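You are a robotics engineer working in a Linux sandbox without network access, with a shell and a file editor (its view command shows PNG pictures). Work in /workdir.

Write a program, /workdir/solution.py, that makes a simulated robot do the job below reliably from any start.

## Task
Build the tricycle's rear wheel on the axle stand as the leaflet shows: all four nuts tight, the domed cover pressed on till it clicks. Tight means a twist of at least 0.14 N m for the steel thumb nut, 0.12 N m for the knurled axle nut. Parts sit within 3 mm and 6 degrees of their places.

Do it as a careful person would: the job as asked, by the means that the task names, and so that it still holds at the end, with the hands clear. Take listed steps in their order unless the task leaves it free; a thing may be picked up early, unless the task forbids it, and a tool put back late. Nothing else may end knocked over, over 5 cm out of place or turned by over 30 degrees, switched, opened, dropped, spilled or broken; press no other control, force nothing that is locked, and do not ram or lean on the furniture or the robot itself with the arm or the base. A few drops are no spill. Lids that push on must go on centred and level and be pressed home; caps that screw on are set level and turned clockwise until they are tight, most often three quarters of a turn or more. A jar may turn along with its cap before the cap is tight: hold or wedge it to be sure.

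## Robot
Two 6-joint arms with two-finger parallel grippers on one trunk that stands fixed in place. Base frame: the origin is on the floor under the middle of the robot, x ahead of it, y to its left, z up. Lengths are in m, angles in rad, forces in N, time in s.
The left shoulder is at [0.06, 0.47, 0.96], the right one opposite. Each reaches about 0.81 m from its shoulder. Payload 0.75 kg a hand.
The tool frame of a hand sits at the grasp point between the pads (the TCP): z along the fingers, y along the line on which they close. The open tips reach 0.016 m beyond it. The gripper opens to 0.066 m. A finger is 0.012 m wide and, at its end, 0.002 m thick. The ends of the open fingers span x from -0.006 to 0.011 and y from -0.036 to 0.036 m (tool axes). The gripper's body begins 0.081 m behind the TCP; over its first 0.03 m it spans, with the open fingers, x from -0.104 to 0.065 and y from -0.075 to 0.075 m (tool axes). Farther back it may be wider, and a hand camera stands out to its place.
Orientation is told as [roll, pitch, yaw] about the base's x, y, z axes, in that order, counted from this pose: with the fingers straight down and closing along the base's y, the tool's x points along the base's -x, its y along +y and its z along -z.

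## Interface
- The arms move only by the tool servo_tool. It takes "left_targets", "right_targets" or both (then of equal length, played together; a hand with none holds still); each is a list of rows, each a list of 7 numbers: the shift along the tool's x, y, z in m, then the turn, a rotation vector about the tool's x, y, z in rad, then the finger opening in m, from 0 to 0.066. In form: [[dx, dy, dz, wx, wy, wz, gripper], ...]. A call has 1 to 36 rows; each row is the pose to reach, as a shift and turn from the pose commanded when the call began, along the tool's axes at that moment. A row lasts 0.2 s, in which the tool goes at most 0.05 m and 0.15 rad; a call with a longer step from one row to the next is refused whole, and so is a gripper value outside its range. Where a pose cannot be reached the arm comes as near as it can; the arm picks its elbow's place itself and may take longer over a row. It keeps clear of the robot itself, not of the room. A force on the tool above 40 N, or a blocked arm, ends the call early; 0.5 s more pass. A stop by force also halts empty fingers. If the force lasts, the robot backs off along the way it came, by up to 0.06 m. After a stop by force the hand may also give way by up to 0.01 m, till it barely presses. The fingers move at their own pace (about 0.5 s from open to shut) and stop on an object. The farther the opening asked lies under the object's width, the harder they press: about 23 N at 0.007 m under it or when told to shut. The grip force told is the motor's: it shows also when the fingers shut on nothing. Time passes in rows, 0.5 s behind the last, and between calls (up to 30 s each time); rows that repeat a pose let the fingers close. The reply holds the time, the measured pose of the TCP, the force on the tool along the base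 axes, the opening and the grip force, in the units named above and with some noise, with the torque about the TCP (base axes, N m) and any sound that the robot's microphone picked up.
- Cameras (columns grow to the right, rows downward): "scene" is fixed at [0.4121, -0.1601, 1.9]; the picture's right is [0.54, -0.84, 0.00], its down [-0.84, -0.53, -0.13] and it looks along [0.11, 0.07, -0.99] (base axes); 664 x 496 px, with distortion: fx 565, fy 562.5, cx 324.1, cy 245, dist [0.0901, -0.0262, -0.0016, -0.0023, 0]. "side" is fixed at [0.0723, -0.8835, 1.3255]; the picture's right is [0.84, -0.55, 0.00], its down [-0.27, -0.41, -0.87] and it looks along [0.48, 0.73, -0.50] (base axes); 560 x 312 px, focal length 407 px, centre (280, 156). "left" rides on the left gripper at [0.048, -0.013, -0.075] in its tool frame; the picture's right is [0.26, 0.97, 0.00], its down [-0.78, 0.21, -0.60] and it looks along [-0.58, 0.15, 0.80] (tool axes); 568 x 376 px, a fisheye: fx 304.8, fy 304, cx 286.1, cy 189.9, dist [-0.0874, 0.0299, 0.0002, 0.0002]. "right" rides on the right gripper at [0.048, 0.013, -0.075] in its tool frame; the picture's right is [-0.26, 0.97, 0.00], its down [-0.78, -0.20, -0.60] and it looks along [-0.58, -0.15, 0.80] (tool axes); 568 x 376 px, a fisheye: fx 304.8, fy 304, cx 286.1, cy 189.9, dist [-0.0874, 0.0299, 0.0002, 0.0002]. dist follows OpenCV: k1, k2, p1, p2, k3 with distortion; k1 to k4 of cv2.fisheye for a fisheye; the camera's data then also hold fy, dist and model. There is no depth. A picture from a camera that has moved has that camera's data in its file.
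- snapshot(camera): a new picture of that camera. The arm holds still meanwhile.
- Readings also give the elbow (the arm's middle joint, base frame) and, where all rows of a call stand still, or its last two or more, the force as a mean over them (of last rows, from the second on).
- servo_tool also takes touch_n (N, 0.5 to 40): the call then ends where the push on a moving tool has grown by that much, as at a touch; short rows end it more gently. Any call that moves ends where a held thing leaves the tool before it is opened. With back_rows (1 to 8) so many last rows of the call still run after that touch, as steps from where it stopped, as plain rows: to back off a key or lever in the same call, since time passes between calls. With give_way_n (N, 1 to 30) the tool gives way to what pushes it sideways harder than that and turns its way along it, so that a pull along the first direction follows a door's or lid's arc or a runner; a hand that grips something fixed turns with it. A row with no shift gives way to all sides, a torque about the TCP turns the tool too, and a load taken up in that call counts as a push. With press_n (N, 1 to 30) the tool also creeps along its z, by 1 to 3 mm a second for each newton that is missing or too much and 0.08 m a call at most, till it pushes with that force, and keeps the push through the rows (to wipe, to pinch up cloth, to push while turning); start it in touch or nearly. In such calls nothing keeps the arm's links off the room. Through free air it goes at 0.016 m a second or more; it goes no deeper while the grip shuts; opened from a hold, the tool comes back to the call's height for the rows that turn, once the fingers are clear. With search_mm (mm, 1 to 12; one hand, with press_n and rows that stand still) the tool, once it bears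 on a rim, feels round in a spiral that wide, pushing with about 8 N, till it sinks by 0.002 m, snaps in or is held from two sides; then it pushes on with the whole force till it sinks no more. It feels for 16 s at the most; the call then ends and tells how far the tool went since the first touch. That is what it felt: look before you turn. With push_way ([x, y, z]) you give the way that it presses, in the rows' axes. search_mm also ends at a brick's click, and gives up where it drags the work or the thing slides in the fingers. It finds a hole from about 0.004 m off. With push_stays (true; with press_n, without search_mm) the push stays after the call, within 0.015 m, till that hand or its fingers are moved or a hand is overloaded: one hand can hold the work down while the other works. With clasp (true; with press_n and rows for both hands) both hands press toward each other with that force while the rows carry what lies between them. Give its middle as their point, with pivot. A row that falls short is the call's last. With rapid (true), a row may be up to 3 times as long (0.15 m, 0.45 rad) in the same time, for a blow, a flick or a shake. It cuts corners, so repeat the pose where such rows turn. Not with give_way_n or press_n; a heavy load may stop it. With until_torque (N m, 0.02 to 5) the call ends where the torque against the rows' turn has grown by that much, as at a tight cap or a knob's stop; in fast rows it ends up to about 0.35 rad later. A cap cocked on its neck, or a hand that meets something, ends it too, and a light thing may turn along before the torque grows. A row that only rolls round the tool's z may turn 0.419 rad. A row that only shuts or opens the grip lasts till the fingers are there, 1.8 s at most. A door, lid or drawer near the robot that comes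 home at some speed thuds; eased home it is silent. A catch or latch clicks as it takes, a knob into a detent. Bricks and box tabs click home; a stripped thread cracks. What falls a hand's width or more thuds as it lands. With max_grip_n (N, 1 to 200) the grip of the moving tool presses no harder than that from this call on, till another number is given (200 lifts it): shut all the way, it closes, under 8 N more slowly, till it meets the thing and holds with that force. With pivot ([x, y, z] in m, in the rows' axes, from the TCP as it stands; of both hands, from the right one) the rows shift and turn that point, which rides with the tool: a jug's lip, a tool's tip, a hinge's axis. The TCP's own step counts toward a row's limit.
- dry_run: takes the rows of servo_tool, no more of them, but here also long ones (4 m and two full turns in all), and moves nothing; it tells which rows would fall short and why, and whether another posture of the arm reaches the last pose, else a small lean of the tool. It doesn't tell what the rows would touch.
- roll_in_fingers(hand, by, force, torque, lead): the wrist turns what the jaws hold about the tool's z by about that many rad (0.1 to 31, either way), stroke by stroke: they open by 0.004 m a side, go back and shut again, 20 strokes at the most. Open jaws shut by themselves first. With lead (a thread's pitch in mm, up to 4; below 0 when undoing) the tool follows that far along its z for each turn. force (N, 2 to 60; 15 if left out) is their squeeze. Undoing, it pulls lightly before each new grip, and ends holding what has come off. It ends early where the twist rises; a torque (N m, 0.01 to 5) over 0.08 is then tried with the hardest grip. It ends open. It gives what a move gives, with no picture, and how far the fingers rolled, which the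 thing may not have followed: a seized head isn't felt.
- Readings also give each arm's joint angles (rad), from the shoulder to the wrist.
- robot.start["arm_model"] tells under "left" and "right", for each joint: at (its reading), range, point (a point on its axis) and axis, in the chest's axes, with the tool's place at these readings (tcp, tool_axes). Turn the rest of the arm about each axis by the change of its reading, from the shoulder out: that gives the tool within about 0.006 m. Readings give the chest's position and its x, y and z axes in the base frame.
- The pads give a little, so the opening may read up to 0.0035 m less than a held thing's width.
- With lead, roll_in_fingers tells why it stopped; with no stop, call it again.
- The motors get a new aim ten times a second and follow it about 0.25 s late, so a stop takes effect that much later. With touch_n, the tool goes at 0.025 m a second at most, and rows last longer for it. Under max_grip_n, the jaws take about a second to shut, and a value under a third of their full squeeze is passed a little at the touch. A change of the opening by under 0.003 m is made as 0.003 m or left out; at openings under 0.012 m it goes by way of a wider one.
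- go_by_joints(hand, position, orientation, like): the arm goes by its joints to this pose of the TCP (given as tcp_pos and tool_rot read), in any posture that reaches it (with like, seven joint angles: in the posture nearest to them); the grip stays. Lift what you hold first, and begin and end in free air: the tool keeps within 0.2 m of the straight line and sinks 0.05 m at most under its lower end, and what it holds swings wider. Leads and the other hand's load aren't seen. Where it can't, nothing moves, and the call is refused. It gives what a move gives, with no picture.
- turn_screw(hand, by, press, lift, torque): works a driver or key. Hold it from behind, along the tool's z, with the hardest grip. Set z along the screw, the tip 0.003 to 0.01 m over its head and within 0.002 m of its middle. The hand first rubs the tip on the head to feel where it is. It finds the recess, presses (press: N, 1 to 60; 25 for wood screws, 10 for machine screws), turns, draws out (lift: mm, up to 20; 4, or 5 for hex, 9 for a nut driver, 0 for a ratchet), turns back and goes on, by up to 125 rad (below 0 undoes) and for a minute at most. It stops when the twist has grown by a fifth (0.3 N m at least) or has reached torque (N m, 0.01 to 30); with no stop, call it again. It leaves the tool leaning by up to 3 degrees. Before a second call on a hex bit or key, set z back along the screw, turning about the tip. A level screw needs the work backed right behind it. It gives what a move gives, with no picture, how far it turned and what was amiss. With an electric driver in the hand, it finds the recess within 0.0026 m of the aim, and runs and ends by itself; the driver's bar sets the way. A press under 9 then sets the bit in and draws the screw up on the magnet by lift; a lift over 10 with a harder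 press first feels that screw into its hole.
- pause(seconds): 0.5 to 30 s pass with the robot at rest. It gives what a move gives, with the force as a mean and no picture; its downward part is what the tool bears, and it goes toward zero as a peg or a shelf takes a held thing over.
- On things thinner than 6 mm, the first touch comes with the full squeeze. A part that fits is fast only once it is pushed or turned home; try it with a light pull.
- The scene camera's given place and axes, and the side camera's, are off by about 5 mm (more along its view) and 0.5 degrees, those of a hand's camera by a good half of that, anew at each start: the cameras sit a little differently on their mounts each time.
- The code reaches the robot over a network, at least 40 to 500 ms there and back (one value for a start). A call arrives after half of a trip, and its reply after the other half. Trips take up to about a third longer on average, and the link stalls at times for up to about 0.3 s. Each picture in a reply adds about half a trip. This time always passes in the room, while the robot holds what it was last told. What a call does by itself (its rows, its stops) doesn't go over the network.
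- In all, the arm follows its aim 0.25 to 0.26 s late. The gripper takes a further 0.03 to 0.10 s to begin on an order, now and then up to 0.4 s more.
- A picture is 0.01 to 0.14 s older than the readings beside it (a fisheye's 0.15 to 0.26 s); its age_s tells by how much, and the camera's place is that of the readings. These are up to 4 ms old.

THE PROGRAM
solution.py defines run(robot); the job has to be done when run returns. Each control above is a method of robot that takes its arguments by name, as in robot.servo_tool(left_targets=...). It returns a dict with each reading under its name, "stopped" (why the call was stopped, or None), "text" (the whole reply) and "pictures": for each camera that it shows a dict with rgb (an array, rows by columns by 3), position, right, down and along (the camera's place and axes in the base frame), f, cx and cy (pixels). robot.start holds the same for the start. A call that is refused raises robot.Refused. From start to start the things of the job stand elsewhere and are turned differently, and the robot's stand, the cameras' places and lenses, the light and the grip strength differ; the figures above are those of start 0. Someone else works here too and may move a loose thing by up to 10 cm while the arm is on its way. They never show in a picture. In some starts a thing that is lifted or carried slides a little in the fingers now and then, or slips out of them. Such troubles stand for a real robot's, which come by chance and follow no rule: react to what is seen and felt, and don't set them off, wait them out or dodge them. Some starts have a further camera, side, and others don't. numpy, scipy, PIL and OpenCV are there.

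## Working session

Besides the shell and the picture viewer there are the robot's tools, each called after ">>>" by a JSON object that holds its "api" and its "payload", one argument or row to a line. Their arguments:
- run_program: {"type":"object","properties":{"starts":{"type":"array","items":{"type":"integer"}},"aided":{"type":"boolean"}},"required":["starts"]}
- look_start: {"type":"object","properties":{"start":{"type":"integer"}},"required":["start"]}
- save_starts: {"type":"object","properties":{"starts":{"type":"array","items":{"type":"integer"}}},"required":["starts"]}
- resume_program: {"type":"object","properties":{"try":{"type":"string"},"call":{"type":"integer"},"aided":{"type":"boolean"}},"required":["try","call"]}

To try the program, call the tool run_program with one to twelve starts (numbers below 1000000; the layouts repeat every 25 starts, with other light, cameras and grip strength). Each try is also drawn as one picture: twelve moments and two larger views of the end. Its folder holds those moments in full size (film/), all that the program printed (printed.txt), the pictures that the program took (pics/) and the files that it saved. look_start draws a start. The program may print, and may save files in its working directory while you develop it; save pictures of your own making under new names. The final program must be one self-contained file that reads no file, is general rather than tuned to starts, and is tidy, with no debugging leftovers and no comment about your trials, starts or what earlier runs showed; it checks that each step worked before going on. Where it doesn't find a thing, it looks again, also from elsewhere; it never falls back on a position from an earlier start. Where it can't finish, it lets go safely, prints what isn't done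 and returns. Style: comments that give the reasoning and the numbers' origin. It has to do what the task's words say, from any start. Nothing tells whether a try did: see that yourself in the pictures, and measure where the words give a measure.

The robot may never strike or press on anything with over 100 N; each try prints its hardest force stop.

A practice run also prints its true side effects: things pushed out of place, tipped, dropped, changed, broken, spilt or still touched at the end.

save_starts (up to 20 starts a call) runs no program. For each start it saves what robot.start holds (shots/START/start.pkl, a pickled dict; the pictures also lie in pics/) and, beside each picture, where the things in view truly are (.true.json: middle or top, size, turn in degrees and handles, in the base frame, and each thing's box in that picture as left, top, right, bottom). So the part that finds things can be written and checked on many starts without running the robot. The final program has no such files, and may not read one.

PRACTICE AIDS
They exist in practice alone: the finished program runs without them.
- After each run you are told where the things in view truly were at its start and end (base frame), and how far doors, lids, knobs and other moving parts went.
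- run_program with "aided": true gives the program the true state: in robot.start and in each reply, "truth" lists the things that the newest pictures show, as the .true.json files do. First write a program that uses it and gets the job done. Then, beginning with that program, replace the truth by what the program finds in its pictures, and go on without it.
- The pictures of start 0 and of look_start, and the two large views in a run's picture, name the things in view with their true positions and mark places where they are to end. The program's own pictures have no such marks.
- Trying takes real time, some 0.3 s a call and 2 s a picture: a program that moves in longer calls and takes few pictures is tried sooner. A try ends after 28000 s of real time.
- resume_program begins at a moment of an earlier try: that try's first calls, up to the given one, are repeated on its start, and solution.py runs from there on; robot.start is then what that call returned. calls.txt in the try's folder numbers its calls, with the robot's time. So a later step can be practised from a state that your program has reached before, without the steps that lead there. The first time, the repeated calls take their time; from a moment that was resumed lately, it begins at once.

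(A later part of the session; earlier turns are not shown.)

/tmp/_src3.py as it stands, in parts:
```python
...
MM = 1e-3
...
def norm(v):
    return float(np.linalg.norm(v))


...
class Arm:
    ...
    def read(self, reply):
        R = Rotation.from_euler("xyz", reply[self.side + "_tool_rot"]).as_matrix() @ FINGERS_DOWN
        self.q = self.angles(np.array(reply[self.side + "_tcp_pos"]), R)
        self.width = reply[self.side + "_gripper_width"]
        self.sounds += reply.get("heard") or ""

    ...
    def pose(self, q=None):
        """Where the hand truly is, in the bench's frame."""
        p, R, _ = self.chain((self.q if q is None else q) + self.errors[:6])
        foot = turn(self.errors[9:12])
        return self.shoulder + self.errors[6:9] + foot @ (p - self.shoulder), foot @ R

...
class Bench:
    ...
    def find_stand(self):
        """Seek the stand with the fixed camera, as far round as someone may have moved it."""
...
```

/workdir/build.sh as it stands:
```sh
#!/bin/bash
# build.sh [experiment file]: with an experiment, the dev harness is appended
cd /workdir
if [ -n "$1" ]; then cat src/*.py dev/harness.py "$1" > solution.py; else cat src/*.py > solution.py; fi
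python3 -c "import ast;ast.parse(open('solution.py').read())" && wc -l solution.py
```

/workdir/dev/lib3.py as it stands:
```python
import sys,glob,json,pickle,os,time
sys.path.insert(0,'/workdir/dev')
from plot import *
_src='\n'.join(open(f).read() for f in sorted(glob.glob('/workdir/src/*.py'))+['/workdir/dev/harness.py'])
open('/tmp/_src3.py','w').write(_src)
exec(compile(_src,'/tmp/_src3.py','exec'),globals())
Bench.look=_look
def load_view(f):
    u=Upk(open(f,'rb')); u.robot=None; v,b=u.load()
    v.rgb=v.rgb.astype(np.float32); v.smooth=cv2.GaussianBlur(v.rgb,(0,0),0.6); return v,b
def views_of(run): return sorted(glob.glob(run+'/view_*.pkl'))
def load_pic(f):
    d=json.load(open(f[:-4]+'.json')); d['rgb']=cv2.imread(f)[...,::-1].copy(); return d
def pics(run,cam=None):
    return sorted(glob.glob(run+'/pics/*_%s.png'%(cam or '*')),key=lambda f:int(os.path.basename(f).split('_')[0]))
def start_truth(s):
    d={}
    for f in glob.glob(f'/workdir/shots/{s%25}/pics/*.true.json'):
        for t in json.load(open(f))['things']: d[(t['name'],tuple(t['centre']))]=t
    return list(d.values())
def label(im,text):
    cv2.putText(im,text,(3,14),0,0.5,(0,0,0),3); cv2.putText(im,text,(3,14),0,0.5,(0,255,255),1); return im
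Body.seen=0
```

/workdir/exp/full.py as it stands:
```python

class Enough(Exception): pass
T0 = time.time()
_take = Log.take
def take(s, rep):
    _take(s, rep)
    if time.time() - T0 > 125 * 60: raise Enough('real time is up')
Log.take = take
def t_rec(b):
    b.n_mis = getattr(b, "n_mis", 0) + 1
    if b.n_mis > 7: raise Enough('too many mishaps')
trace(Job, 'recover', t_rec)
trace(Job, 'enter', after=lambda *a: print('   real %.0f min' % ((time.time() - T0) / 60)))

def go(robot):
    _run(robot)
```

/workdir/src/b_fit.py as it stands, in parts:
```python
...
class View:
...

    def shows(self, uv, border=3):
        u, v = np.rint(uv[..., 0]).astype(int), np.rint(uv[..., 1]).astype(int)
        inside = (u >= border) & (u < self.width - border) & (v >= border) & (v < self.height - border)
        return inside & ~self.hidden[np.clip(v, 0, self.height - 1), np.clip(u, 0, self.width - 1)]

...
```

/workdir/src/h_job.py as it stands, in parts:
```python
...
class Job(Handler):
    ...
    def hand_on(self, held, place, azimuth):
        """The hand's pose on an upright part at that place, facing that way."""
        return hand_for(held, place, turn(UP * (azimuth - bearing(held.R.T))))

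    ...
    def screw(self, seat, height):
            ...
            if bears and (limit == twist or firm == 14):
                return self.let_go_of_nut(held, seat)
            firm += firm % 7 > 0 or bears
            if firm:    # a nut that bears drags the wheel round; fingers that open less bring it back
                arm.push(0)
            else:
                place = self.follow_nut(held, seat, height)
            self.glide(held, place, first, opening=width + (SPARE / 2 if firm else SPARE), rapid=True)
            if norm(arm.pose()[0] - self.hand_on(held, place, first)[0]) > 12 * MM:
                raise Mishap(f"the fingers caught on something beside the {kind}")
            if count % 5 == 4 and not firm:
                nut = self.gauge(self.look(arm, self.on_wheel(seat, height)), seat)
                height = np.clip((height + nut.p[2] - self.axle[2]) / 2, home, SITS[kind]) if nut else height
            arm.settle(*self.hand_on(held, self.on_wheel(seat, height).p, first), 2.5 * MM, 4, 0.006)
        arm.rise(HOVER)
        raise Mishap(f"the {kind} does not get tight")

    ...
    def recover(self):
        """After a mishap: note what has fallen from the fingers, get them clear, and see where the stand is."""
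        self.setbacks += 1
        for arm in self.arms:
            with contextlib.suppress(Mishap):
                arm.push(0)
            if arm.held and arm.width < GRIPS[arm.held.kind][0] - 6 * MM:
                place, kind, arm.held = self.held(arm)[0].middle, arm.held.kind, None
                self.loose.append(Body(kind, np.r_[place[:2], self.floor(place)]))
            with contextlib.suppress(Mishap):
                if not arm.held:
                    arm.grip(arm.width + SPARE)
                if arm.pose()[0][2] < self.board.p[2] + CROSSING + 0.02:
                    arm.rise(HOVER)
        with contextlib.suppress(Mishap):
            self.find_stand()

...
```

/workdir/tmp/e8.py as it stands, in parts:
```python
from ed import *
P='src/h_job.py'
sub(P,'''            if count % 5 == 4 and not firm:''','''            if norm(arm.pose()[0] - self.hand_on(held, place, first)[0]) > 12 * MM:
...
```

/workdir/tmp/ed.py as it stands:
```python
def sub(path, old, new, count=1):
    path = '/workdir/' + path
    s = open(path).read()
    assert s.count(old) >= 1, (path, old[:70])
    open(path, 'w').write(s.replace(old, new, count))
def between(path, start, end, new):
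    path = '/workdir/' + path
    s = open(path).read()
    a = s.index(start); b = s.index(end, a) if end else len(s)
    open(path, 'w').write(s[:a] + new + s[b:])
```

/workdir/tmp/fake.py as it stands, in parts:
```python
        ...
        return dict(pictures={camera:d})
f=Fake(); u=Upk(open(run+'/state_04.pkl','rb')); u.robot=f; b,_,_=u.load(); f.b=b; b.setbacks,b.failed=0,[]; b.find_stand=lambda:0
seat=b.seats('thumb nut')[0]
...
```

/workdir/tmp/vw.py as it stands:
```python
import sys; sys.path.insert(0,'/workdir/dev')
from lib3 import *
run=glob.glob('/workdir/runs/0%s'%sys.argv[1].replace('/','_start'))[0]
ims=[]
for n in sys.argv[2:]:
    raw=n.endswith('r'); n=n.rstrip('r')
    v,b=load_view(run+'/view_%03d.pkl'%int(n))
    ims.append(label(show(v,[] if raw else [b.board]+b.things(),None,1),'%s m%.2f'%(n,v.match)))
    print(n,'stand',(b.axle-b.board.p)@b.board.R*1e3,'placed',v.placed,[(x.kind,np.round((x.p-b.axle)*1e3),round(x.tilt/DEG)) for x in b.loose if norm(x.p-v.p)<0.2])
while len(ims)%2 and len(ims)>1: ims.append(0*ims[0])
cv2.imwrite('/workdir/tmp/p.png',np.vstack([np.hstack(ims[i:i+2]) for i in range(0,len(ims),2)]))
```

```bash
cd /workdir/tmp; cat > e9.py <<'EOF'
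from ed import *
P='src/h_job.py'
sub(P,'''        with contextlib.suppress(Mishap):
            self.find_stand()
''','''        if any(norm((arm.pose()[0] - self.axle)[:2]) < 0.15 for arm in self.arms):
            with contextlib.suppress(Mishap):
                self.find_stand()
''')
EOF
python3 e9.py; cd ..; sed -i "s/b.setbacks,b.failed=0,\[\]/b.setbacks,b.failed=3,[]/" tmp/fake.py; python3 tmp/fake.py 2>&1 | tail -4 | cut -c1-200; ./build.sh exp/full.py; cat > tmp/names.py <<'EOF'
"""poor man's pyflakes: unknown global names and attributes of self"""
import ast,builtins,sys,re
src=open(sys.argv[1]).read(); tree=ast.parse(src)
stored={n.id for n in ast.walk(tree) if isinstance(n,ast.Name) and isinstance(n.ctx,ast.Store)}|{n.name for n in ast.walk(tree) if isinstance(n,(ast.FunctionDef,ast.ClassDef))}|{n.arg for n in ast.walk(tree) if isinstance(n,ast.arg)}|{(a.asname or a.name) for n in ast.walk(tree) if isinstance(n,(ast.Import,ast.ImportFrom)) for a in n.names}|{n.name for n in ast.walk(tree) if isinstance(n,ast.ExceptHandler)}
used={n.id for n in ast.walk(tree) if isinstance(n,ast.Name) and isinstance(n.ctx,ast.Load)}
print('unknown',used-stored-set(dir(builtins)))
attrs={n.attr for n in ast.walk(tree) if isinstance(n,ast.Attribute) and isinstance(n.ctx,ast.Store)}|{n.name for n in ast.walk(tree) if isinstance(n,ast.FunctionDef)}
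print('attrs',{n.attr for n in ast.walk(tree) if isinstance(n,ast.Attribute) and isinstance(n.value,ast.Name) and n.value.id in('self','arm','job','view','body','part','seat','held')}-attrs)
usedall=used|{n.attr for n in ast.walk(tree) if isinstance(n,ast.Attribute) and isinstance(n.ctx,ast.Load)}
print('unused',(stored|attrs)-usedall)
EOF
cat src/*.py > /tmp/all.py; python3 tmp/names.py /tmp/all.py
```

```text
    r = f(self, *a, **k)
  File "/tmp/_src3.py", line 1946, in screw
    raise Mishap(f"the fingers caught on something beside the {kind}")
lib3.Mishap: the fingers caught on something beside the thumb nut
2335 solution.py
unknown set()
attrs {'__dict__'}
unused {'_', None, 'on_plane'}
```

```bash
cd /workdir; python3 tmp/fake.py 2>&1 | grep -v "^ *File\|^    [a-z~]" | tail -22 | cut -c1-200; grep -n "on_plane" src/*.py dev/*.py | head -3
```

```text
 [0] screw
 [0] turn wheel from -75 by 83
 [2] view not placed
 [9]   glide   az -5 -> 74 (74) [  0.4   0.1 -10.5] Tz 0.00 w 19.0 t 0.0
 [13] view not placed
 [13]   now at 8
 [15] view not placed
 [21]   glide   az -14 -> 76 (76) [ -0.9  -0.4 -12.2] Tz 0.00 w 29.8 t 0.0
Traceback (most recent call last):
lib3.Mishap: the fingers caught on something beside the thumb nut
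src/b_fit.py:53:    def on_plane(self, uv, z):
```

```bash
cd /workdir/tmp; cat > e10.py <<'EOF'
from ed import *
sub('src/h_job.py','if norm(arm.pose()[0] - self.hand_on(held, place, first)[0]) > 12 * MM:','if norm((arm.pose()[0] - self.hand_on(held, place, first)[0])[:2]) > 12 * MM:')
between('src/b_fit.py','    def on_plane','    def shows','')
EOF
python3 e10.py; cd ..; python3 tmp/fake.py 2>&1 | tail -4 | cut -c1-200; ./build.sh exp/full.py; cp -r src old/src_r3; df -h /workdir | tail -1
```

```text
 [358] view not placed
 [360] view not placed
 [360] survey: missing ['bush']
T the bush is nowhere to be seen
2331 solution.py
/dev/vda        252G  7.1G   75G   9% /
```

>>> {"api": "run_program", "payload": {
  "starts": [100,105,106,109,117,120,124,104,113,114,101,110],
  "aided": true
}}

```text
start 100: the program ran to its end; ended at 2078 s after 804 calls; force stops 0; side effects: none; picture: runs/041_start100/film.png
truly, at the start (base frame, m): black axle collar middle [0.509, 0.331, 0.746], turned 153.0 degrees; studded wheel disc middle [0.706, -0.311, 0.765], turned 179.0 degrees; solid tyre middle [0.671, 0.221, 0.76], turned -178.0 degrees; drilled wheel disc middle [0.532, -0.495, 0.756], turned -87.0 degrees; nylon wheel bush middle [0.531, 0.243, 0.758], turned -22.0 degrees; thick axle washer middle [0.49, 0.13, 0.759], turned -90.0 degrees; steel thumb nut middle [0.476, -0.13, 0.759], turned -173.0 degrees; steel thumb nut middle [0.473, -0.091, 0.759], turned -1.0 degrees; steel thumb nut middle [0.536, -0.304, 0.759], turned 66.0 degrees; knurled axle nut middle [0.479, 0.049, 0.755], turned 79.0 degrees; domed axle cover middle [0.452, -0.031, 0.759], turned 21.0 degrees; wheel board middle [0.6, -0.1, 0.752], turned -90.0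 degrees; axle stand middle [0.64, -0.1, 0.795], turned -90.0 degrees
truly, at the end (base frame, m): black axle collar middle [0.642, -0.101, 0.779], turned 155.0 degrees; studded wheel disc middle [0.642, -0.101, 0.801], turned -15.0 degrees; solid tyre middle [0.641, -0.1, 0.799], turned -94.0 degrees; drilled wheel disc middle [0.643, -0.101, 0.807], turned -14.0 degrees; nylon wheel bush middle [0.642, -0.101, 0.816], turned 63.0 degrees; thick axle washer middle [0.643, -0.101, 0.827], turned 51.0 degrees; steel thumb nut middle [0.653, -0.058, 0.812], turned -66.0 degrees; steel thumb nut middle [0.6, -0.112, 0.812], turned -140.0 degrees; steel thumb nut middle [0.674, -0.132, 0.812], turned -93.0 degrees; knurled axle nut middle [0.643, -0.101, 0.837], turned 53.0 degrees; domed axle cover middle [0.643, -0.101, 0.841], turned 36.0 degrees
Trying again: the tyre is not where it was seen.
Trying again: the fingers caught on something beside the thumb nut.
The wheel is built: four nuts tight, the cover clicked home.
!end: calls 804 t=2077 cpu=109

start 105: the program ran to its end; ended at 1978 s after 789 calls; force stops 0; side effects: none; picture: runs/041_start105/film.png
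truly, at the start (base frame, m): black axle collar middle [0.469, 0.21, 0.755], turned -87.0 degrees; studded wheel disc middle [0.721, -0.32, 0.765], turned 95.0 degrees; solid tyre middle [0.636, 0.146, 0.76], turned -67.0 degrees; drilled wheel disc middle [0.507, -0.466, 0.757], turned 172.0 degrees; nylon wheel bush middle [0.53, 0.35, 0.749], turned -104.0 degrees; thick axle washer middle [0.49, 0.13, 0.759], turned -90.0 degrees; steel thumb nut middle [0.503, -0.146, 0.759], turned -139.0 degrees; steel thumb nut middle [0.493, -0.099, 0.759], turned -131.0 degrees; steel thumb nut middle [0.563, -0.349, 0.759], turned -92.0 degrees; knurled axle nut middle [0.495, 0.036, 0.755], turned 117.0 degrees; domed axle cover middle [0.473, -0.03, 0.759], turned 156.0 degrees; wheel board middle [0.6, -0.1, 0.752], turned -90.0 degrees; axle stand middle [0.64, -0.1, 0.795], turned -90.0 degrees
truly, at the end (base frame, m): studded wheel disc middle [0.645, -0.099, 0.801], turned -136.0 degrees; solid tyre middle [0.645, -0.099, 0.799], turned -7.0 degrees; drilled wheel disc middle [0.645, -0.099, 0.807], turned -136.0 degrees; thick axle washer middle [0.644, -0.099, 0.827], turned -70.0 degrees; steel thumb nut middle [0.656, -0.057, 0.812], turned 51.0 degrees; steel thumb nut middle [0.602, -0.11, 0.812], turned 170.0 degrees; steel thumb nut middle [0.675, -0.131, 0.812], turned 57.0 degrees; knurled axle nut middle [0.644, -0.099, 0.837], turned 110.0 degrees; domed axle cover middle [0.644, -0.099, 0.841], turned 180.0 degrees
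The wheel is built: four nuts tight, the cover clicked home.
!end: calls 789 t=1977 cpu=90

start 106: the program ran to its end; ended at 1782 s after 759 calls; force stops 0; side effects: none; picture: runs/041_start106/film.png
truly, at the start (base frame, m): black axle collar middle [0.538, 0.22, 0.755], turned -169.0 degrees; studded wheel disc middle [0.683, -0.312, 0.765], turned -6.0 degrees; solid tyre middle [0.655, 0.125, 0.76], turned -90.0 degrees; drilled wheel disc middle [0.484, -0.432, 0.757], turned -124.0 degrees; nylon wheel bush middle [0.543, 0.3, 0.749], turned -1.0 degrees; thick axle washer middle [0.49, 0.13, 0.759], turned -90.0 degrees; steel thumb nut middle [0.565, -0.231, 0.759], turned 64.0 degrees; steel thumb nut middle [0.49, -0.148, 0.759], turned -1.0 degrees; steel thumb nut middle [0.56, -0.305, 0.759], turned -127.0 degrees; knurled axle nut middle [0.49, 0.068, 0.755], turned -90.0 degrees; domed axle cover middle [0.445, -0.022, 0.759], turned -43.0 degrees; wheel board middle [0.6, -0.1, 0.752], turned -90.0 degrees; axle stand middle [0.64, -0.1, 0.795], turned -90.0 degrees
truly, at the end (base frame, m): black axle collar middle [0.644, -0.099, 0.779], turned 73.0 degrees; studded wheel disc middle [0.644, -0.099, 0.801], turned 107.0 degrees; solid tyre middle [0.645, -0.099, 0.799], turned -86.0 degrees; drilled wheel disc middle [0.644, -0.099, 0.807], turned -132.0 degrees; nylon wheel bush middle [0.644, -0.099, 0.816], turned -69.0 degrees; thick axle washer middle [0.644, -0.099, 0.827], turned -66.0 degrees; steel thumb nut middle [0.654, -0.057, 0.812], turned 178.0 degrees; steel thumb nut middle [0.602, -0.112, 0.812], turned -136.0 degrees; steel thumb nut middle [0.676, -0.13, 0.812], turned -33.0 degrees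; knurled axle nut middle [0.644, -0.099, 0.837], turned -94.0 degrees; domed axle cover middle [0.644, -0.099, 0.841], turned -25.0 degrees
The wheel is built: four nuts tight, the cover clicked home.
!end: calls 759 t=1781 cpu=87

start 109: the program ran to its end; ended at 1897 s after 830 calls; force stops 0; side effects: none; picture: runs/041_start109/film.png
truly, at the start (base frame, m): black axle collar middle [0.485, 0.281, 0.755], turned 156.0 degrees; studded wheel disc middle [0.693, -0.343, 0.765], turned 2.0 degrees; solid tyre middle [0.674, 0.197, 0.76], turned -22.0 degrees; drilled wheel disc middle [0.504, -0.416, 0.757], turned 108.0 degrees; nylon wheel bush middle [0.607, 0.345, 0.749], turned 81.0 degrees; thick axle washer middle [0.49, 0.13, 0.759], turned -90.0 degrees; steel thumb nut middle [0.487, -0.136, 0.759], turned 127.0 degrees; steel thumb nut middle [0.504, -0.19, 0.759], turned 60.0 degrees; steel thumb nut middle [0.521, -0.296, 0.759], turned 163.0 degrees; knurled axle nut middle [0.463, 0.067, 0.755], turned 127.0 degrees; domed axle cover middle [0.447, -0.062, 0.759], turned 13.0 degrees; wheel board middle [0.6, -0.1, 0.752], turned -90.0 degrees; axle stand middle [0.64, -0.1, 0.795], turned -90.0 degrees
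truly, at the end (base frame, m): black axle collar middle [0.648, -0.098, 0.779], turned -34.0 degrees; studded wheel disc middle [0.648, -0.098, 0.801], turned 101.0 degrees; solid tyre middle [0.648, -0.098, 0.799], turned -29.0 degrees; drilled wheel disc middle [0.648, -0.098, 0.807], turned 101.0 degrees; nylon wheel bush middle [0.648, -0.098, 0.816], turned 52.0 degrees; thick axle washer middle [0.647, -0.098, 0.827], turned 14.0 degrees; steel thumb nut middle [0.605, -0.106, 0.812], turned 72.0 degrees; steel thumb nut middle [0.677, -0.131, 0.812], turned 138.0 degrees; steel thumb nut middle [0.662, -0.056, 0.812], turned 10.0 degrees; knurled axle nut middle [0.648, -0.098, 0.837], turned 129.0 degrees; domed axle cover middle [0.648, -0.098, 0.841], turned 42.0 degrees
!  [643] stopped: stopped in row 7 (right hand): the held thing left the tool; the commanded pose is now the measured one
Trying again: stopped in row 7 (right hand): the held thing left the tool; the commanded pose is now the measured one.
Trying again: the axle nut is not where it was seen.
The wheel is built: four nuts tight, the cover clicked home.
!end: calls 830 t=1897 cpu=104

start 117: the program ran to its end; ended at 1852 s after 798 calls; force stops 0; side effects: none; picture: runs/041_start117/film.png
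truly, at the start (base frame, m): black axle collar middle [0.596, 0.295, 0.755], turned 37.0 degrees; studded wheel disc middle [0.67, -0.311, 0.765], turned 77.0 degrees; solid tyre middle [0.663, 0.149, 0.76], turned 1.0 degrees; drilled wheel disc middle [0.478, -0.355, 0.757], turned -90.0 degrees; nylon wheel bush middle [0.519, 0.309, 0.758], turned 68.0 degrees; thick axle washer middle [0.44, 0.18, 0.759], turned -90.0 degrees; steel thumb nut middle [0.45, 0.03, 0.759], turned 147.0 degrees; steel thumb nut middle [0.43, -0.015, 0.759], turned 129.0 degrees; steel thumb nut middle [0.44, -0.239, 0.759], turned -90.0 degrees; knurled axle nut middle [0.431, 0.081, 0.755], turned 101.0 degrees; domed axle cover middle [0.501, -0.223, 0.759], turned 140.0 degrees; wheel board middle [0.55, -0.05, 0.752], turned -90.0 degrees; axle stand middle [0.59, -0.05, 0.795], turned -90.0 degrees
truly, at the end (base frame, m): black axle collar middle [0.597, -0.048, 0.779], turned 31.0 degrees; studded wheel disc middle [0.598, -0.047, 0.801], turned -149.0 degrees; solid tyre middle [0.597, -0.048, 0.799], turned 78.0 degrees; drilled wheel disc middle [0.598, -0.048, 0.807], turned -29.0 degrees; nylon wheel bush middle [0.597, -0.048, 0.816], turned -35.0 degrees; thick axle washer middle [0.597, -0.048, 0.827], turned -79.0 degrees; steel thumb nut middle [0.554, -0.048, 0.812], turned 19.0 degrees; steel thumb nut middle [0.619, -0.009, 0.812], turned -144.0 degrees; steel thumb nut middle [0.62, -0.085, 0.812], turned -21.0 degrees; knurled axle nut middle [0.598, -0.048, 0.837], turned 72.0 degrees; domed axle cover middle [0.598, -0.048, 0.841], turned 100.0 degrees
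The wheel is built: four nuts tight, the cover clicked home.
!end: calls 798 t=1852 cpu=83

start 120: the program ran to its end; ended at 1874 s after 803 calls; force stops 0; side effects: none; picture: runs/041_start120/film.png
truly, at the start (base frame, m): black axle collar middle [0.455, 0.261, 0.755], turned -8.0 degrees; studded wheel disc middle [0.676, -0.295, 0.765], turned -90.0 degrees; solid tyre middle [0.695, 0.21, 0.76], turned -99.0 degrees; drilled wheel disc middle [0.493, -0.454, 0.757], turned 156.0 degrees; nylon wheel bush middle [0.548, 0.33, 0.749], turned -8.0 degrees; thick axle washer middle [0.49, 0.13, 0.759], turned -90.0 degrees; steel thumb nut middle [0.449, -0.231, 0.759], turned 134.0 degrees; steel thumb nut middle [0.536, -0.247, 0.759], turned 166.0 degrees; steel thumb nut middle [0.626, -0.428, 0.759], turned 70.0 degrees; knurled axle nut middle [0.456, 0.078, 0.755], turned 68.0 degrees; domed axle cover middle [0.453, -0.037, 0.759], turned 53.0 degrees; wheel board middle [0.6, -0.1, 0.752], turned -90.0 degrees; axle stand middle [0.64, -0.1, 0.795], turned -90.0 degrees
truly, at the end (base frame, m): black axle collar middle [0.645, -0.101, 0.779], turned -136.0 degrees; studded wheel disc middle [0.646, -0.101, 0.801], turned 103.0 degrees; solid tyre middle [0.645, -0.101, 0.799], turned -12.0 degrees; drilled wheel disc middle [0.646, -0.101, 0.807], turned -138.0 degrees; nylon wheel bush middle [0.646, -0.101, 0.816], turned -57.0 degrees; thick axle washer middle [0.646, -0.101, 0.827], turned 24.0 degrees; steel thumb nut middle [0.676, -0.133, 0.812], turned -140.0 degrees; steel thumb nut middle [0.658, -0.059, 0.812], turned -83.0 degrees; steel thumb nut middle [0.603, -0.111, 0.812], turned -33.0 degrees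; knurled axle nut middle [0.646, -0.101, 0.837], turned 44.0 degrees; domed axle cover middle [0.646, -0.101, 0.841], turned 66.0 degrees
The wheel is built: four nuts tight, the cover clicked home.
!end: calls 803 t=1873 cpu=96

start 124: the program ran to its end; ended at 1981 s after 739 calls; force stops 0; side effects: none; picture: runs/041_start124/film.png
truly, at the start (base frame, m): black axle collar middle [0.533, 0.242, 0.755], turned 112.0 degrees; studded wheel disc middle [0.626, -0.295, 0.765], turned -90.0 degrees; solid tyre middle [0.605, 0.125, 0.76], turned -90.0 degrees; drilled wheel disc middle [0.52, -0.463, 0.757], turned 0.0 degrees; nylon wheel bush middle [0.537, 0.286, 0.758], turned 24.0 degrees; thick axle washer middle [0.44, 0.13, 0.759], turned -90.0 degrees; steel thumb nut middle [0.484, -0.22, 0.759], turned -127.0 degrees; steel thumb nut middle [0.405, -0.168, 0.759], turned -77.0 degrees; steel thumb nut middle [0.401, -0.332, 0.759], turned -64.0 degrees; knurled axle nut middle [0.406, 0.074, 0.755], turned 14.0 degrees; domed axle cover middle [0.424, -0.239, 0.759], turned 40.0 degrees; wheel board middle [0.55, -0.1, 0.752], turned -90.0 degrees; axle stand middle [0.59, -0.1, 0.795], turned -90.0 degrees
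truly, at the end (base frame, m): studded wheel disc middle [0.593, -0.101, 0.801], turned -14.0 degrees; solid tyre middle [0.593, -0.101, 0.799], turned -63.0 degrees; drilled wheel disc middle [0.594, -0.101, 0.807], turned -135.0 degrees; nylon wheel bush middle [0.594, -0.101, 0.816], turned -91.0 degrees; thick axle washer middle [0.593, -0.101, 0.827], turned -56.0 degrees; steel thumb nut middle [0.551, -0.113, 0.812], turned 103.0 degrees; steel thumb nut middle [0.604, -0.059, 0.812], turned 14.0 degrees; steel thumb nut middle [0.625, -0.132, 0.812], turned -63.0 degrees; knurled axle nut middle [0.594, -0.101, 0.837], turned -25.0 degrees; domed axle cover middle [0.594, -0.101, 0.841], turned -14.0 degrees
The wheel is built: four nuts tight, the cover clicked home.
!end: calls 739 t=1980 cpu=73

start 104: the program ran to its end; ended at 1799 s after 830 calls; force stops 0; side effects: none; picture: runs/041_start104/film.png
truly, at the start (base frame, m): black axle collar middle [0.43, 0.123, 0.755], turned -93.0 degrees; studded wheel disc middle [0.555, -0.47, 0.765], turned -163.0 degrees; solid tyre middle [0.505, -0.025, 0.76], turned -90.0 degrees; drilled wheel disc middle [0.318, -0.626, 0.757], turned -8.0 degrees; nylon wheel bush middle [0.483, 0.107, 0.758], turned -98.0 degrees; thick axle washer middle [0.34, -0.02, 0.759], turned -90.0 degrees; steel thumb nut middle [0.309, -0.294, 0.759], turned 69.0 degrees; steel thumb nut middle [0.421, -0.387, 0.759], turned -40.0 degrees; steel thumb nut middle [0.424, -0.451, 0.759], turned 61.0 degrees; knurled axle nut middle [0.282, -0.107, 0.751], turned -70.0 degrees; domed axle cover middle [0.627, -0.273, 0.755], turned -25.0 degrees; axle stand middle [0.49, -0.25, 0.795], turned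 -90.0 degrees; wheel board middle [0.45, -0.25, 0.752], turned -90.0 degrees; wheel leaflet middle [0.784, -0.219, 0.873], turned -90.0 degrees
truly, at the end (base frame, m): black axle collar middle [0.488, -0.253, 0.779], turned 111.0 degrees; studded wheel disc middle [0.488, -0.254, 0.801], turned -6.0 degrees; solid tyre middle [0.488, -0.254, 0.799], turned 108.0 degrees; drilled wheel disc middle [0.488, -0.254, 0.807], turned -125.0 degrees; nylon wheel bush middle [0.488, -0.253, 0.816], turned 137.0 degrees; thick axle washer middle [0.488, -0.254, 0.827], turned -122.0 degrees; steel thumb nut middle [0.523, -0.279, 0.812], turned -170.0 degrees; steel thumb nut middle [0.447, -0.272, 0.812], turned -114.0 degrees; steel thumb nut middle [0.492, -0.21, 0.812], turned -133.0 degrees; knurled axle nut middle [0.487, -0.253, 0.837], turned 158.0 degrees; domed axle cover middle [0.487, -0.253, 0.841], turned -82.0 degrees; wheel board middle [0.451, -0.25, 0.752], turned -90.0 degrees; axle stand middle [0.487, -0.253, 0.795], turned -90.0 degrees
!  [79] stopped: stopped in row 6 (right hand): the held thing left the tool; the commanded pose is now the measured one
Trying again: stopped in row 6 (right hand): the held thing left the tool; the commanded pose is now the measured one.
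Trying again: the thumb nut would not go on.
!  [719] stopped: stopped in row 6 (right hand): the held thing left the tool; the commanded pose is now the measured one
Trying again: stopped in row 6 (right hand): the held thing left the tool; the commanded pose is now the measured one.
The wheel is built: four nuts tight, the cover clicked home.
!end: calls 830 t=1799 cpu=82

start 113: the program ran to its end; ended at 1964 s after 803 calls; force stops 0; side effects: none; picture: runs/041_start113/film.png
truly, at the start (base frame, m): black axle collar middle [0.594, 0.268, 0.746], turned -115.0 degrees; studded wheel disc middle [0.626, -0.345, 0.765], turned -90.0 degrees; solid tyre middle [0.601, 0.107, 0.76], turned 22.0 degrees; drilled wheel disc middle [0.533, -0.531, 0.757], turned -20.0 degrees; nylon wheel bush middle [0.393, 0.091, 0.758], turned -81.0 degrees; thick axle washer middle [0.44, 0.08, 0.759], turned -90.0 degrees; steel thumb nut middle [0.485, -0.27, 0.759], turned -124.0 degrees; steel thumb nut middle [0.414, -0.184, 0.759], turned 25.0 degrees; steel thumb nut middle [0.354, -0.357, 0.75], turned -45.0 degrees; knurled axle nut middle [0.38, 0.032, 0.75], turned -68.0 degrees; domed axle cover middle [0.439, -0.053, 0.759], turned -87.0 degrees; wheel board middle [0.55, -0.15, 0.752], turned -90.0 degrees; axle stand middle [0.59, -0.15, 0.795], turned -90.0 degrees
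truly, at the end (base frame, m): studded wheel disc middle [0.592, -0.151, 0.801], turned 94.0 degrees; solid tyre middle [0.592, -0.151, 0.799], turned 112.0 degrees; drilled wheel disc middle [0.592, -0.151, 0.807], turned -148.0 degrees; nylon wheel bush middle [0.592, -0.151, 0.816], turned -68.0 degrees; thick axle washer middle [0.592, -0.151, 0.827], turned -77.0 degrees; steel thumb nut middle [0.612, -0.111, 0.812], turned -7.0 degrees; steel thumb nut middle [0.617, -0.187, 0.812], turned 103.0 degrees; steel thumb nut middle [0.548, -0.153, 0.812], turned -139.0 degrees; knurled axle nut middle [0.593, -0.151, 0.837], turned -66.0 degrees; domed axle cover middle [0.593, -0.151, 0.841], turned -103.0 degrees; wheel board middle [0.551, -0.15, 0.752], turned -90.0 degrees
The wheel is built: four nuts tight, the cover clicked home.
!end: calls 803 t=1963 cpu=107

start 114: the program ran to its end; ended at 453 s after 268 calls; force stops 0; side effects: none; picture: runs/041_start114/film.png
truly, at the start (base frame, m): black axle collar middle [0.526, 0.339, 0.746], turned -47.0 degrees; studded wheel disc middle [0.676, -0.295, 0.765], turned -90.0 degrees; solid tyre middle [0.676, 0.162, 0.76], turned -47.0 degrees; drilled wheel disc middle [0.549, -0.476, 0.757], turned 85.0 degrees; nylon wheel bush middle [0.448, 0.244, 0.758], turned -116.0 degrees; thick axle washer middle [0.49, 0.13, 0.759], turned -90.0 degrees; steel thumb nut middle [0.454, -0.219, 0.759], turned 21.0 degrees; steel thumb nut middle [0.541, -0.24, 0.759], turned -82.0 degrees; steel thumb nut middle [0.49, -0.289, 0.759], turned -90.0 degrees; knurled axle nut middle [0.43, -0.026, 0.75], turned -91.0 degrees; domed axle cover middle [0.503, -0.138, 0.759], turned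 -111.0 degrees; wheel board middle [0.6, -0.1, 0.752], turned -90.0 degrees; axle stand middle [0.64, -0.1, 0.795], turned -90.0 degrees
truly, at the end (base frame, m): black axle collar middle [0.64, -0.1, 0.779], turned -148.0 degrees; studded wheel disc middle [0.64, -0.099, 0.801], turned -48.0 degrees; solid tyre middle [0.64, -0.099, 0.799], turned -169.0 degrees; drilled wheel disc middle [0.549, -0.476, 0.757], turned 85.0 degrees; nylon wheel bush middle [0.448, 0.244, 0.758], turned -116.0 degrees; thick axle washer middle [0.49, 0.13, 0.759], turned -90.0 degrees; steel thumb nut middle [0.454, -0.219, 0.759], turned 21.0 degrees; steel thumb nut middle [0.541, -0.24, 0.759], turned -82.0 degrees; steel thumb nut middle [0.49, -0.289, 0.759], turned -90.0 degrees; knurled axle nut middle [0.43, -0.026, 0.75], turned -91.0 degrees; domed axle cover middle [0.503, -0.138, 0.759], turned -111.0 degrees; yellow duster middle [0.818, -0.674, 0.76], its own corners [[0.875, -0.643, 0.741], [0.914, -0.72, 0.741], [0.822, -0.648, 0.787], [0.76, -0.6, 0.741]], 21% lying open; wheel board middle [0.6, -0.1, 0.752], turned -90.0 degrees; axle stand middle [0.64, -0.1, 0.795], turned -90.0 degrees
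Trying again: the tyre is not where it was seen.
Trying again: the tyre is not where it was seen.
Trying again: the tyre is not where it was seen.
Trying again: the tyre is not where it was seen.
Trying again: the tyre is not where it was seen.
Trying again: the tyre is not where it was seen.
Trying again: the tyre is not where it was seen.
Trying again: the drilled disc is not where it was seen.
! crashed <run_path>.Enough: too many mishaps
!end: calls 268 t=453 cpu=55

start 101: the program ran to its end; ended at 1859 s after 744 calls; force stops 0; side effects: none; picture: runs/041_start101/film.png
truly, at the start (base frame, m): black axle collar middle [0.449, 0.217, 0.755], turned -109.0 degrees; studded wheel disc middle [0.626, -0.295, 0.765], turned -90.0 degrees; solid tyre middle [0.626, 0.098, 0.76], turned -132.0 degrees; drilled wheel disc middle [0.433, -0.424, 0.757], turned 17.0 degrees; nylon wheel bush middle [0.579, 0.248, 0.758], turned -70.0 degrees; thick axle washer middle [0.44, 0.13, 0.759], turned -90.0 degrees; steel thumb nut middle [0.438, 0.017, 0.759], turned -92.0 degrees; steel thumb nut middle [0.432, -0.042, 0.759], turned -114.0 degrees; steel thumb nut middle [0.394, -0.301, 0.759], turned -151.0 degrees; knurled axle nut middle [0.38, 0.007, 0.751], turned -94.0 degrees; domed axle cover middle [0.461, -0.131, 0.759], turned 117.0 degrees; wheel board middle [0.55, -0.1, 0.752], turned -90.0 degrees; axle stand middle [0.59, -0.1, 0.795], turned -90.0 degrees
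truly, at the end (base frame, m): black axle collar middle [0.598, -0.097, 0.779], turned -95.0 degrees; studded wheel disc middle [0.598, -0.097, 0.801], turned -11.0 degrees; solid tyre middle [0.598, -0.097, 0.799], turned -133.0 degrees; drilled wheel disc middle [0.598, -0.096, 0.807], turned -132.0 degrees; nylon wheel bush middle [0.598, -0.097, 0.816], turned -16.0 degrees; thick axle washer middle [0.598, -0.097, 0.827], turned 29.0 degrees; steel thumb nut middle [0.557, -0.111, 0.812], turned 172.0 degrees; steel thumb nut middle [0.632, -0.125, 0.812], turned -70.0 degrees; steel thumb nut middle [0.606, -0.053, 0.812], turned 65.0 degrees; knurled axle nut middle [0.598, -0.097, 0.837], turned 150.0 degrees; domed axle cover middle [0.598, -0.097, 0.841], turned 68.0 degrees
The wheel is built: four nuts tight, the cover clicked home.
!end: calls 744 t=1859 cpu=81

start 110: the program ran to its end; ended at 1881 s after 756 calls; force stops 0; side effects: none; picture: runs/041_start110/film.png
truly, at the start (base frame, m): black axle collar middle [0.493, 0.293, 0.746], turned 21.0 degrees; studded wheel disc middle [0.626, -0.345, 0.765], turned -90.0 degrees; solid tyre middle [0.608, 0.164, 0.76], turned 179.0 degrees; drilled wheel disc middle [0.444, -0.455, 0.757], turned 20.0 degrees; nylon wheel bush middle [0.375, 0.139, 0.752], turned 84.0 degrees; thick axle washer middle [0.44, 0.08, 0.759], turned -90.0 degrees; steel thumb nut middle [0.51, -0.288, 0.759], turned -43.0 degrees; steel thumb nut middle [0.417, -0.273, 0.759], turned 0.0 degrees; steel thumb nut middle [0.44, -0.339, 0.759], turned -90.0 degrees; knurled axle nut middle [0.496, 0.033, 0.755], turned 113.0 degrees; domed axle cover middle [0.4, -0.114, 0.759], turned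 23.0 degrees; wheel board middle [0.55, -0.15, 0.752], turned -90.0 degrees; axle stand middle [0.59, -0.15, 0.795], turned -90.0 degrees
truly, at the end (base frame, m): black axle collar middle [0.594, -0.15, 0.779], turned -140.0 degrees; studded wheel disc middle [0.594, -0.15, 0.801], turned -13.0 degrees; solid tyre middle [0.594, -0.15, 0.799], turned 180.0 degrees; drilled wheel disc middle [0.594, -0.149, 0.807], turned -14.0 degrees; nylon wheel bush middle [0.594, -0.149, 0.816], turned -80.0 degrees; thick axle washer middle [0.594, -0.149, 0.827], turned -86.0 degrees; steel thumb nut middle [0.604, -0.107, 0.812], turned 118.0 degrees; steel thumb nut middle [0.626, -0.18, 0.812], turned 82.0 degrees; steel thumb nut middle [0.552, -0.162, 0.812], turned 142.0 degrees; knurled axle nut middle [0.594, -0.15, 0.837], turned 121.0 degrees; domed axle cover middle [0.594, -0.15, 0.841], turned -40.0 degrees; wheel board middle [0.552, -0.15, 0.752], turned -90.0 degrees
The wheel is built: four nuts tight, the cover clicked home.
!end: calls 756 t=1881 cpu=69
```

```bash
cd /workdir; sed -n '/state 02/,$p' runs/041_start114/out.txt | cut -c1-170 | grep -v "^ *File\|^    [a-z~]" | head -90
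```

```text
== state 02 at call 109, t=189, cpu=29
   real 7 min
 [112] pick tyre left at [ 33.3 261.3  -0. ] tilt 0 slant 30 az 10 seat ease 0.20
      settle 2 [-0.3  1.1  1. ] [0.2 0.1 0.3]
 [122]   closed 17.9 of 19.3 32.7 moved [1.4 0.2 0.5]
 [124]   hold m 0.87/0.82 n 85 shift [-0.8  0.2 -0.1] turn [0.1 0.  0.1] w 17.9 est-true [-0.5  1.  -0.6] z 23.3 tilt 1 yaw -49.0
 [126]   hold m 0.85/0.79 n 86 shift [-0.1  0.1 -0.2] turn [ 0.1 -0.2  0. ] w 17.9 est-true [0.  2.1 0.8] z 125.3 tilt 0 yaw -97.0
 [128]   hold m 0.86/0.81 n 86 shift [-0.2  0.  -0. ] turn [ 0.1 -0.   0. ] w 17.9 est-true [-0.3  2.  -0.1] z 126.3 tilt 0 yaw -97.0
 [128] pick tyre right at [-170.7  111.1  127.5] tilt 0 slant 30 az 38 seat ease 0.20
Trying again: the tyre is not where it was seen.
== state mishap130 at call 130, t=226, cpu=32
 [136] find_stand moved [0. 0. 0.]
 [138]   hold m 0.85/0.81 n 89 shift [-0.4  0.1 -0.1] turn [0.1 0.2 0.1] w 17.5 est-true [0.3 1.7 0.9] z 127.3 tilt 1 yaw -97.0
 [140]   hold m 0.82/0.79 n 89 shift [-0.1  0.  -0. ] turn [0. 0. 0.] w 17.5 est-true [-0.3  1.3  1.4] z 129.3 tilt 0 yaw -97.0
 [140] pick tyre right at [-170.6  109.2  132. ] tilt 1 slant 30 az 38 seat ease 0.20
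Trying again: the tyre is not where it was seen.
== state mishap142 at call 142, t=246, cpu=34
 [148] find_stand moved [0. 0. 0.]
 [150]   hold m 0.83/0.78 n 91 shift [-0.4 -0.  -0.1] turn [0.1 0.  0. ] w 17.5 est-true [-0.6  0.6  1.6] z 127.3 tilt 0 yaw -97.0
 [152]   hold m 0.84/0.80 n 92 shift [-0.  0. -0.] turn [ 0. -0. -0.] w 17.5 est-true [0.1 1.  1.5] z 126.3 tilt 0 yaw -97.0
 [152] pick tyre right at [-170.1  111.9  129. ] tilt 0 slant 30 az 38 seat ease 0.20
Trying again: the tyre is not where it was seen.
== state mishap154 at call 154, t=266, cpu=36
 [160] find_stand moved [0. 0. 0.]
 [162]   hold m 0.84/0.81 n 98 shift [ 0.   0.1 -0.6] turn [ 0.5  1.  -0.2] w 17.5 est-true [0.3 0.7 1.8] z 126.3 tilt 1 yaw -97.0
 [164]   hold m 0.83/0.80 n 99 shift [ 0.1  0.  -0. ] turn [-0.  -0.  -0.2] w 17.5 est-true [0.2 1.2 1.8] z 127.3 tilt 0 yaw -96.0
 [164] pick tyre right at [-169.   112.   129.3] tilt 0 slant 30 az 38 seat ease 0.20
Trying again: the tyre is not where it was seen.
== state mishap166 at call 166, t=286, cpu=38
 [172] find_stand moved [0. 0. 0.]
 [174]   hold m 0.80/0.78 n 99 shift [-0.4 -0.   0.1] turn [0. 0. 0.] w 17.5 est-true [-0.   1.3  1.1] z 128.3 tilt 0 yaw -97.0
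 [176]   hold m 0.81/0.77 n 99 shift [-0.1  0.  -0. ] turn [ 0.  -0.  -0.1] w 17.5 est-true [-0.3  0.9  1.3] z 123.3 tilt 0 yaw -97.0
 [176] pick tyre right at [-172.5  110.7  125.8] tilt 0 slant 30 az 38 seat ease 0.20
Trying again: the tyre is not where it was seen.
== state mishap178 at call 178, t=306, cpu=39
 [184] find_stand moved [0. 0. 0.]
 [186]   hold m 0.82/0.80 n 100 shift [-0.3  0.   0.1] turn [-0.  0.  0.] w 17.5 est-true [0.2 1.2 1.7] z 126.3 tilt 0 yaw -97.0
 [188]   hold m 0.84/0.81 n 101 shift [-0.1  0.   0. ] turn [ 0. -0. -0.] w 17.5 est-true [0.1 1.5 1.3] z 124.3 tilt 0 yaw -97.0
 [188] pick tyre right at [-170.   111.3  126.8] tilt 0 slant 30 az 38 seat ease 0.20
Trying again: the tyre is not where it was seen.
== state mishap190 at call 190, t=327, cpu=41
 [196] find_stand moved [0. 0. 0.]
 [198]   hold m 0.82/0.79 n 103 shift [-0.   0.  -0.1] turn [ 0.1  0.3 -0.1] w 17.9 est-true [0.1 0.9 1.5] z 127.3 tilt 0 yaw -97.0
 [200]   hold m 0.81/0.77 n 104 shift [-0.  0. -0.] turn [-0.  0. -0.] w 17.9 est-true [0.5 1.  2. ] z 127.3 tilt 0 yaw -97.0
 [200] pick tyre right at [-169.5  110.7  129.6] tilt 0 slant 30 az 38 seat ease 0.20
Trying again: the tyre is not where it was seen.
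== state mishap202 at call 202, t=347, cpu=43
 [208] find_stand moved [0. 0. 0.]
 [210]   hold m 0.82/0.80 n 109 shift [ 0.1  0.  -0.3] turn [ 0.3  0.7 -0.1] w 17.9 est-true [0.2 1.1 1.9] z 127.3 tilt 1 yaw -96.0
 [212]   hold m 0.82/0.78 n 108 shift [ 0.   0.1 -0. ] turn [-0.   0.  -0.1] w 17.9 est-true [ 0.9 -0.2  2.7] z 126.3 tilt 1 yaw -97.0
 [212] pick tyre right at [-170.1  109.6  130.3] tilt 0 slant 30 az 38 seat ease 0.20
 [218]   closed 18.6 of 19.3 33.1 moved [-0.1  0.8 -0.2]
 [223]   hold m 0.91/0.85 n 72 shift [1.1 0.2 3.2] turn [1.4 0.2 0. ] w 18.6 est-true [4.  1.3 4.3] z 119.3 tilt 1 yaw -97.0
 [223] set down right
 [225]   hold m 0.88/0.83 n 74 shift [-0.4  0.2  0.1] turn [0.  0.3 0.1] w 18.6 est-true [3.7 1.8 1.2] z 12.3 tilt 0 yaw -175.0
 [232] pick tyre right at [  14.5 -203.2    1.4] tilt 0 slant 20 az -10 seat ease 0.20
 [238]   closed 18.2 of 19.3 33.5 moved [-0.2 -0.5 -0.2]
 [240]   hold m 0.93/0.88 n 71 shift [-3.1 -0.6 -1. ] turn [-0.1  0.5 -0.3] w 17.9 est-true [0.7 1.1 1.1] z 23.3 tilt 1 yaw -172.0
 [240] put on tyre ease 0.37 
 [242]   hold m 0.93/0.89 n 70 shift [-0.2 -0.  -0.3] turn [-0.1 -0.1  0.2] w 17.9 est-true [ 2.6  1.7 -0.2] z 98.3 tilt 1 yaw -168.0
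      settle 5 [-1.5 -1.3 -2.3] [-0.   0.3 -0.3]
 [248] stand shifted [0.8 1.  0. ] match 0.59/0.54
 [248]   hold m 0.91/0.86 n 66 shift [-0.4  0.1  0.1] turn [-0.1  0.1  0.1] w 17.9 est-true [ 2.1  1.9 -0.3] z 51.3 tilt 1 yaw -169.0
 [253] stand shifted [-0.9 -1.   0. ] match 0.60/0.55
 [253]   hold m 0.91/0.87 n 67 shift [-0.3  0.1  0. ] turn [-0.1 -0.   0.1] w 17.9 est-true [ 2.3  1.9 -0.6] z 50.3 tilt 1 yaw -170.0
      settle 3 [-0.4 -0.1 -2.2] [-0.2  0.2  0. ]
 [257]   hold m 0.90/0.85 n 66 shift [-0. -0.  0.] turn [0. 0. 0.] w 17.9 est-true [ 2.7  1.2 -0.5] z 47.3 tilt 1 yaw -170.0
 [258]   line_up [-0.4 -0.3 50.9] tilt [-0.1  0.1 -0. ]
 [259]   slide_on [-1.1 -0.8 40. ] tilt [-0.2  0.4 -0.3]
 [260]   hold m 0.82/0.72 n 50 shift [-0.3  0.1  0.1] turn [-0.1 -0.  -0. ] w 17.9 est-true [ 1.8  2.  -0.5] z 39.3 tilt 1 yaw -169.0
 [264]   gauge m 0.87/0.83 n 141 [-1.7  0.6 39.4] tilt 0.7 est-true [ 1.   1.3 -0.2] z 39.3 tilt 0 yaw -169.0
== state 03 at call 264, t=441, cpu=51
   real 15 min
 [266] pick drilled disc right at [ -94.2 -380.5   -1.4] tilt 5 slant 35 az -82 seat ease 0.60
Trying again: the drilled disc is not where it was seen.
Traceback (most recent call last):
<run_path>.Mishap: the drilled disc is not where it was seen

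During handling of the above exception, another exception occurred:

Traceback (most recent call last):
<run_path>.Enough: too many mishaps
! crashed <run_path>.Enough: too many mishaps
!end: calls 268 t=453 cpu=55
```

```bash
cd /workdir; python3 tmp/vw.py 41/114 130 130r 214 268; grep -B3 -A3 "tyre is not" runs/041_start100/out.txt | cut -c1-160; grep -h "pick tyre right" runs/04[1]_*/out.txt runs/039_*/out.txt | awk '{print $(NF-7),$(NF-6),$(NF-5),$(NF-4),$(NF-3),$NF}' | sort | uniq -c
```

```text
130 stand [42.8  1.5 -0. ] placed True []
130 stand [42.8  1.5 -0. ] placed True []
214 stand [42.4  1.7 -0. ] placed True []
268 stand [42.6  1.6 -0. ] placed True [('thumb nut', array([-103., -143.,   -0.]), 0), ('thumb nut', array([-153., -189.,    0.]), 0), ('drilled disc', array([ -94., -381.,   -1.]), 5)]
 [117]   hold m 0.80/0.71 n 124 shift [ 0.2 -0.  -0.2] turn [ 0.1 -0.1 -0.1] w 19.2 est-true [-0.4  0.6 -0.7] z 126.3 tilt 0 yaw 134.0
 [119]   hold m 0.78/0.70 n 125 shift [-0.   0.  -0.1] turn [ 0.  -0.  -0.1] w 19.2 est-true [-0.1  1.  -1.1] z 131.3 tilt 0 yaw 135.0
 [119] pick tyre right at [-175.1  102.9  131.5] tilt 0 slant 30 az 38 seat ease 0.20
Trying again: the tyre is not where it was seen.
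== state mishap121 at call 121, t=241, cpu=34
 [127] find_stand moved [0. 0. 0.]
 [129]   hold m 0.78/0.68 n 125 shift [ 0.   0.  -0.2] turn [ 0.2 -0.  -0.2] w 19.2 est-true [-0.4  0.1 -1. ] z 128.3 tilt 0 yaw 135.0
      1 0 slant 0 az -30 0.16
      2 0 slant 0 az -40 0.20
      2 0 slant 0 az 70 0.19
      1 0 slant 0 az 90 0.18
      1 0 slant 20 az -0 0.17
      1 0 slant 20 az -10 0.20
      1 0 slant 20 az 30 0.19
      3 0 slant 20 az 38 0.20
      3 0 slant 25 az 38 0.20
     15 0 slant 30 az 38 0.20
      2 0 slant 35 az 38 0.20
      1 0 slant 40 az 10 0.16
      2 0 slant 40 az 38 0.20
      2 1 slant 20 az 38 0.20
      2 1 slant 30 az 38 0.20
      1 1 slant 30 az 61 0.20
```

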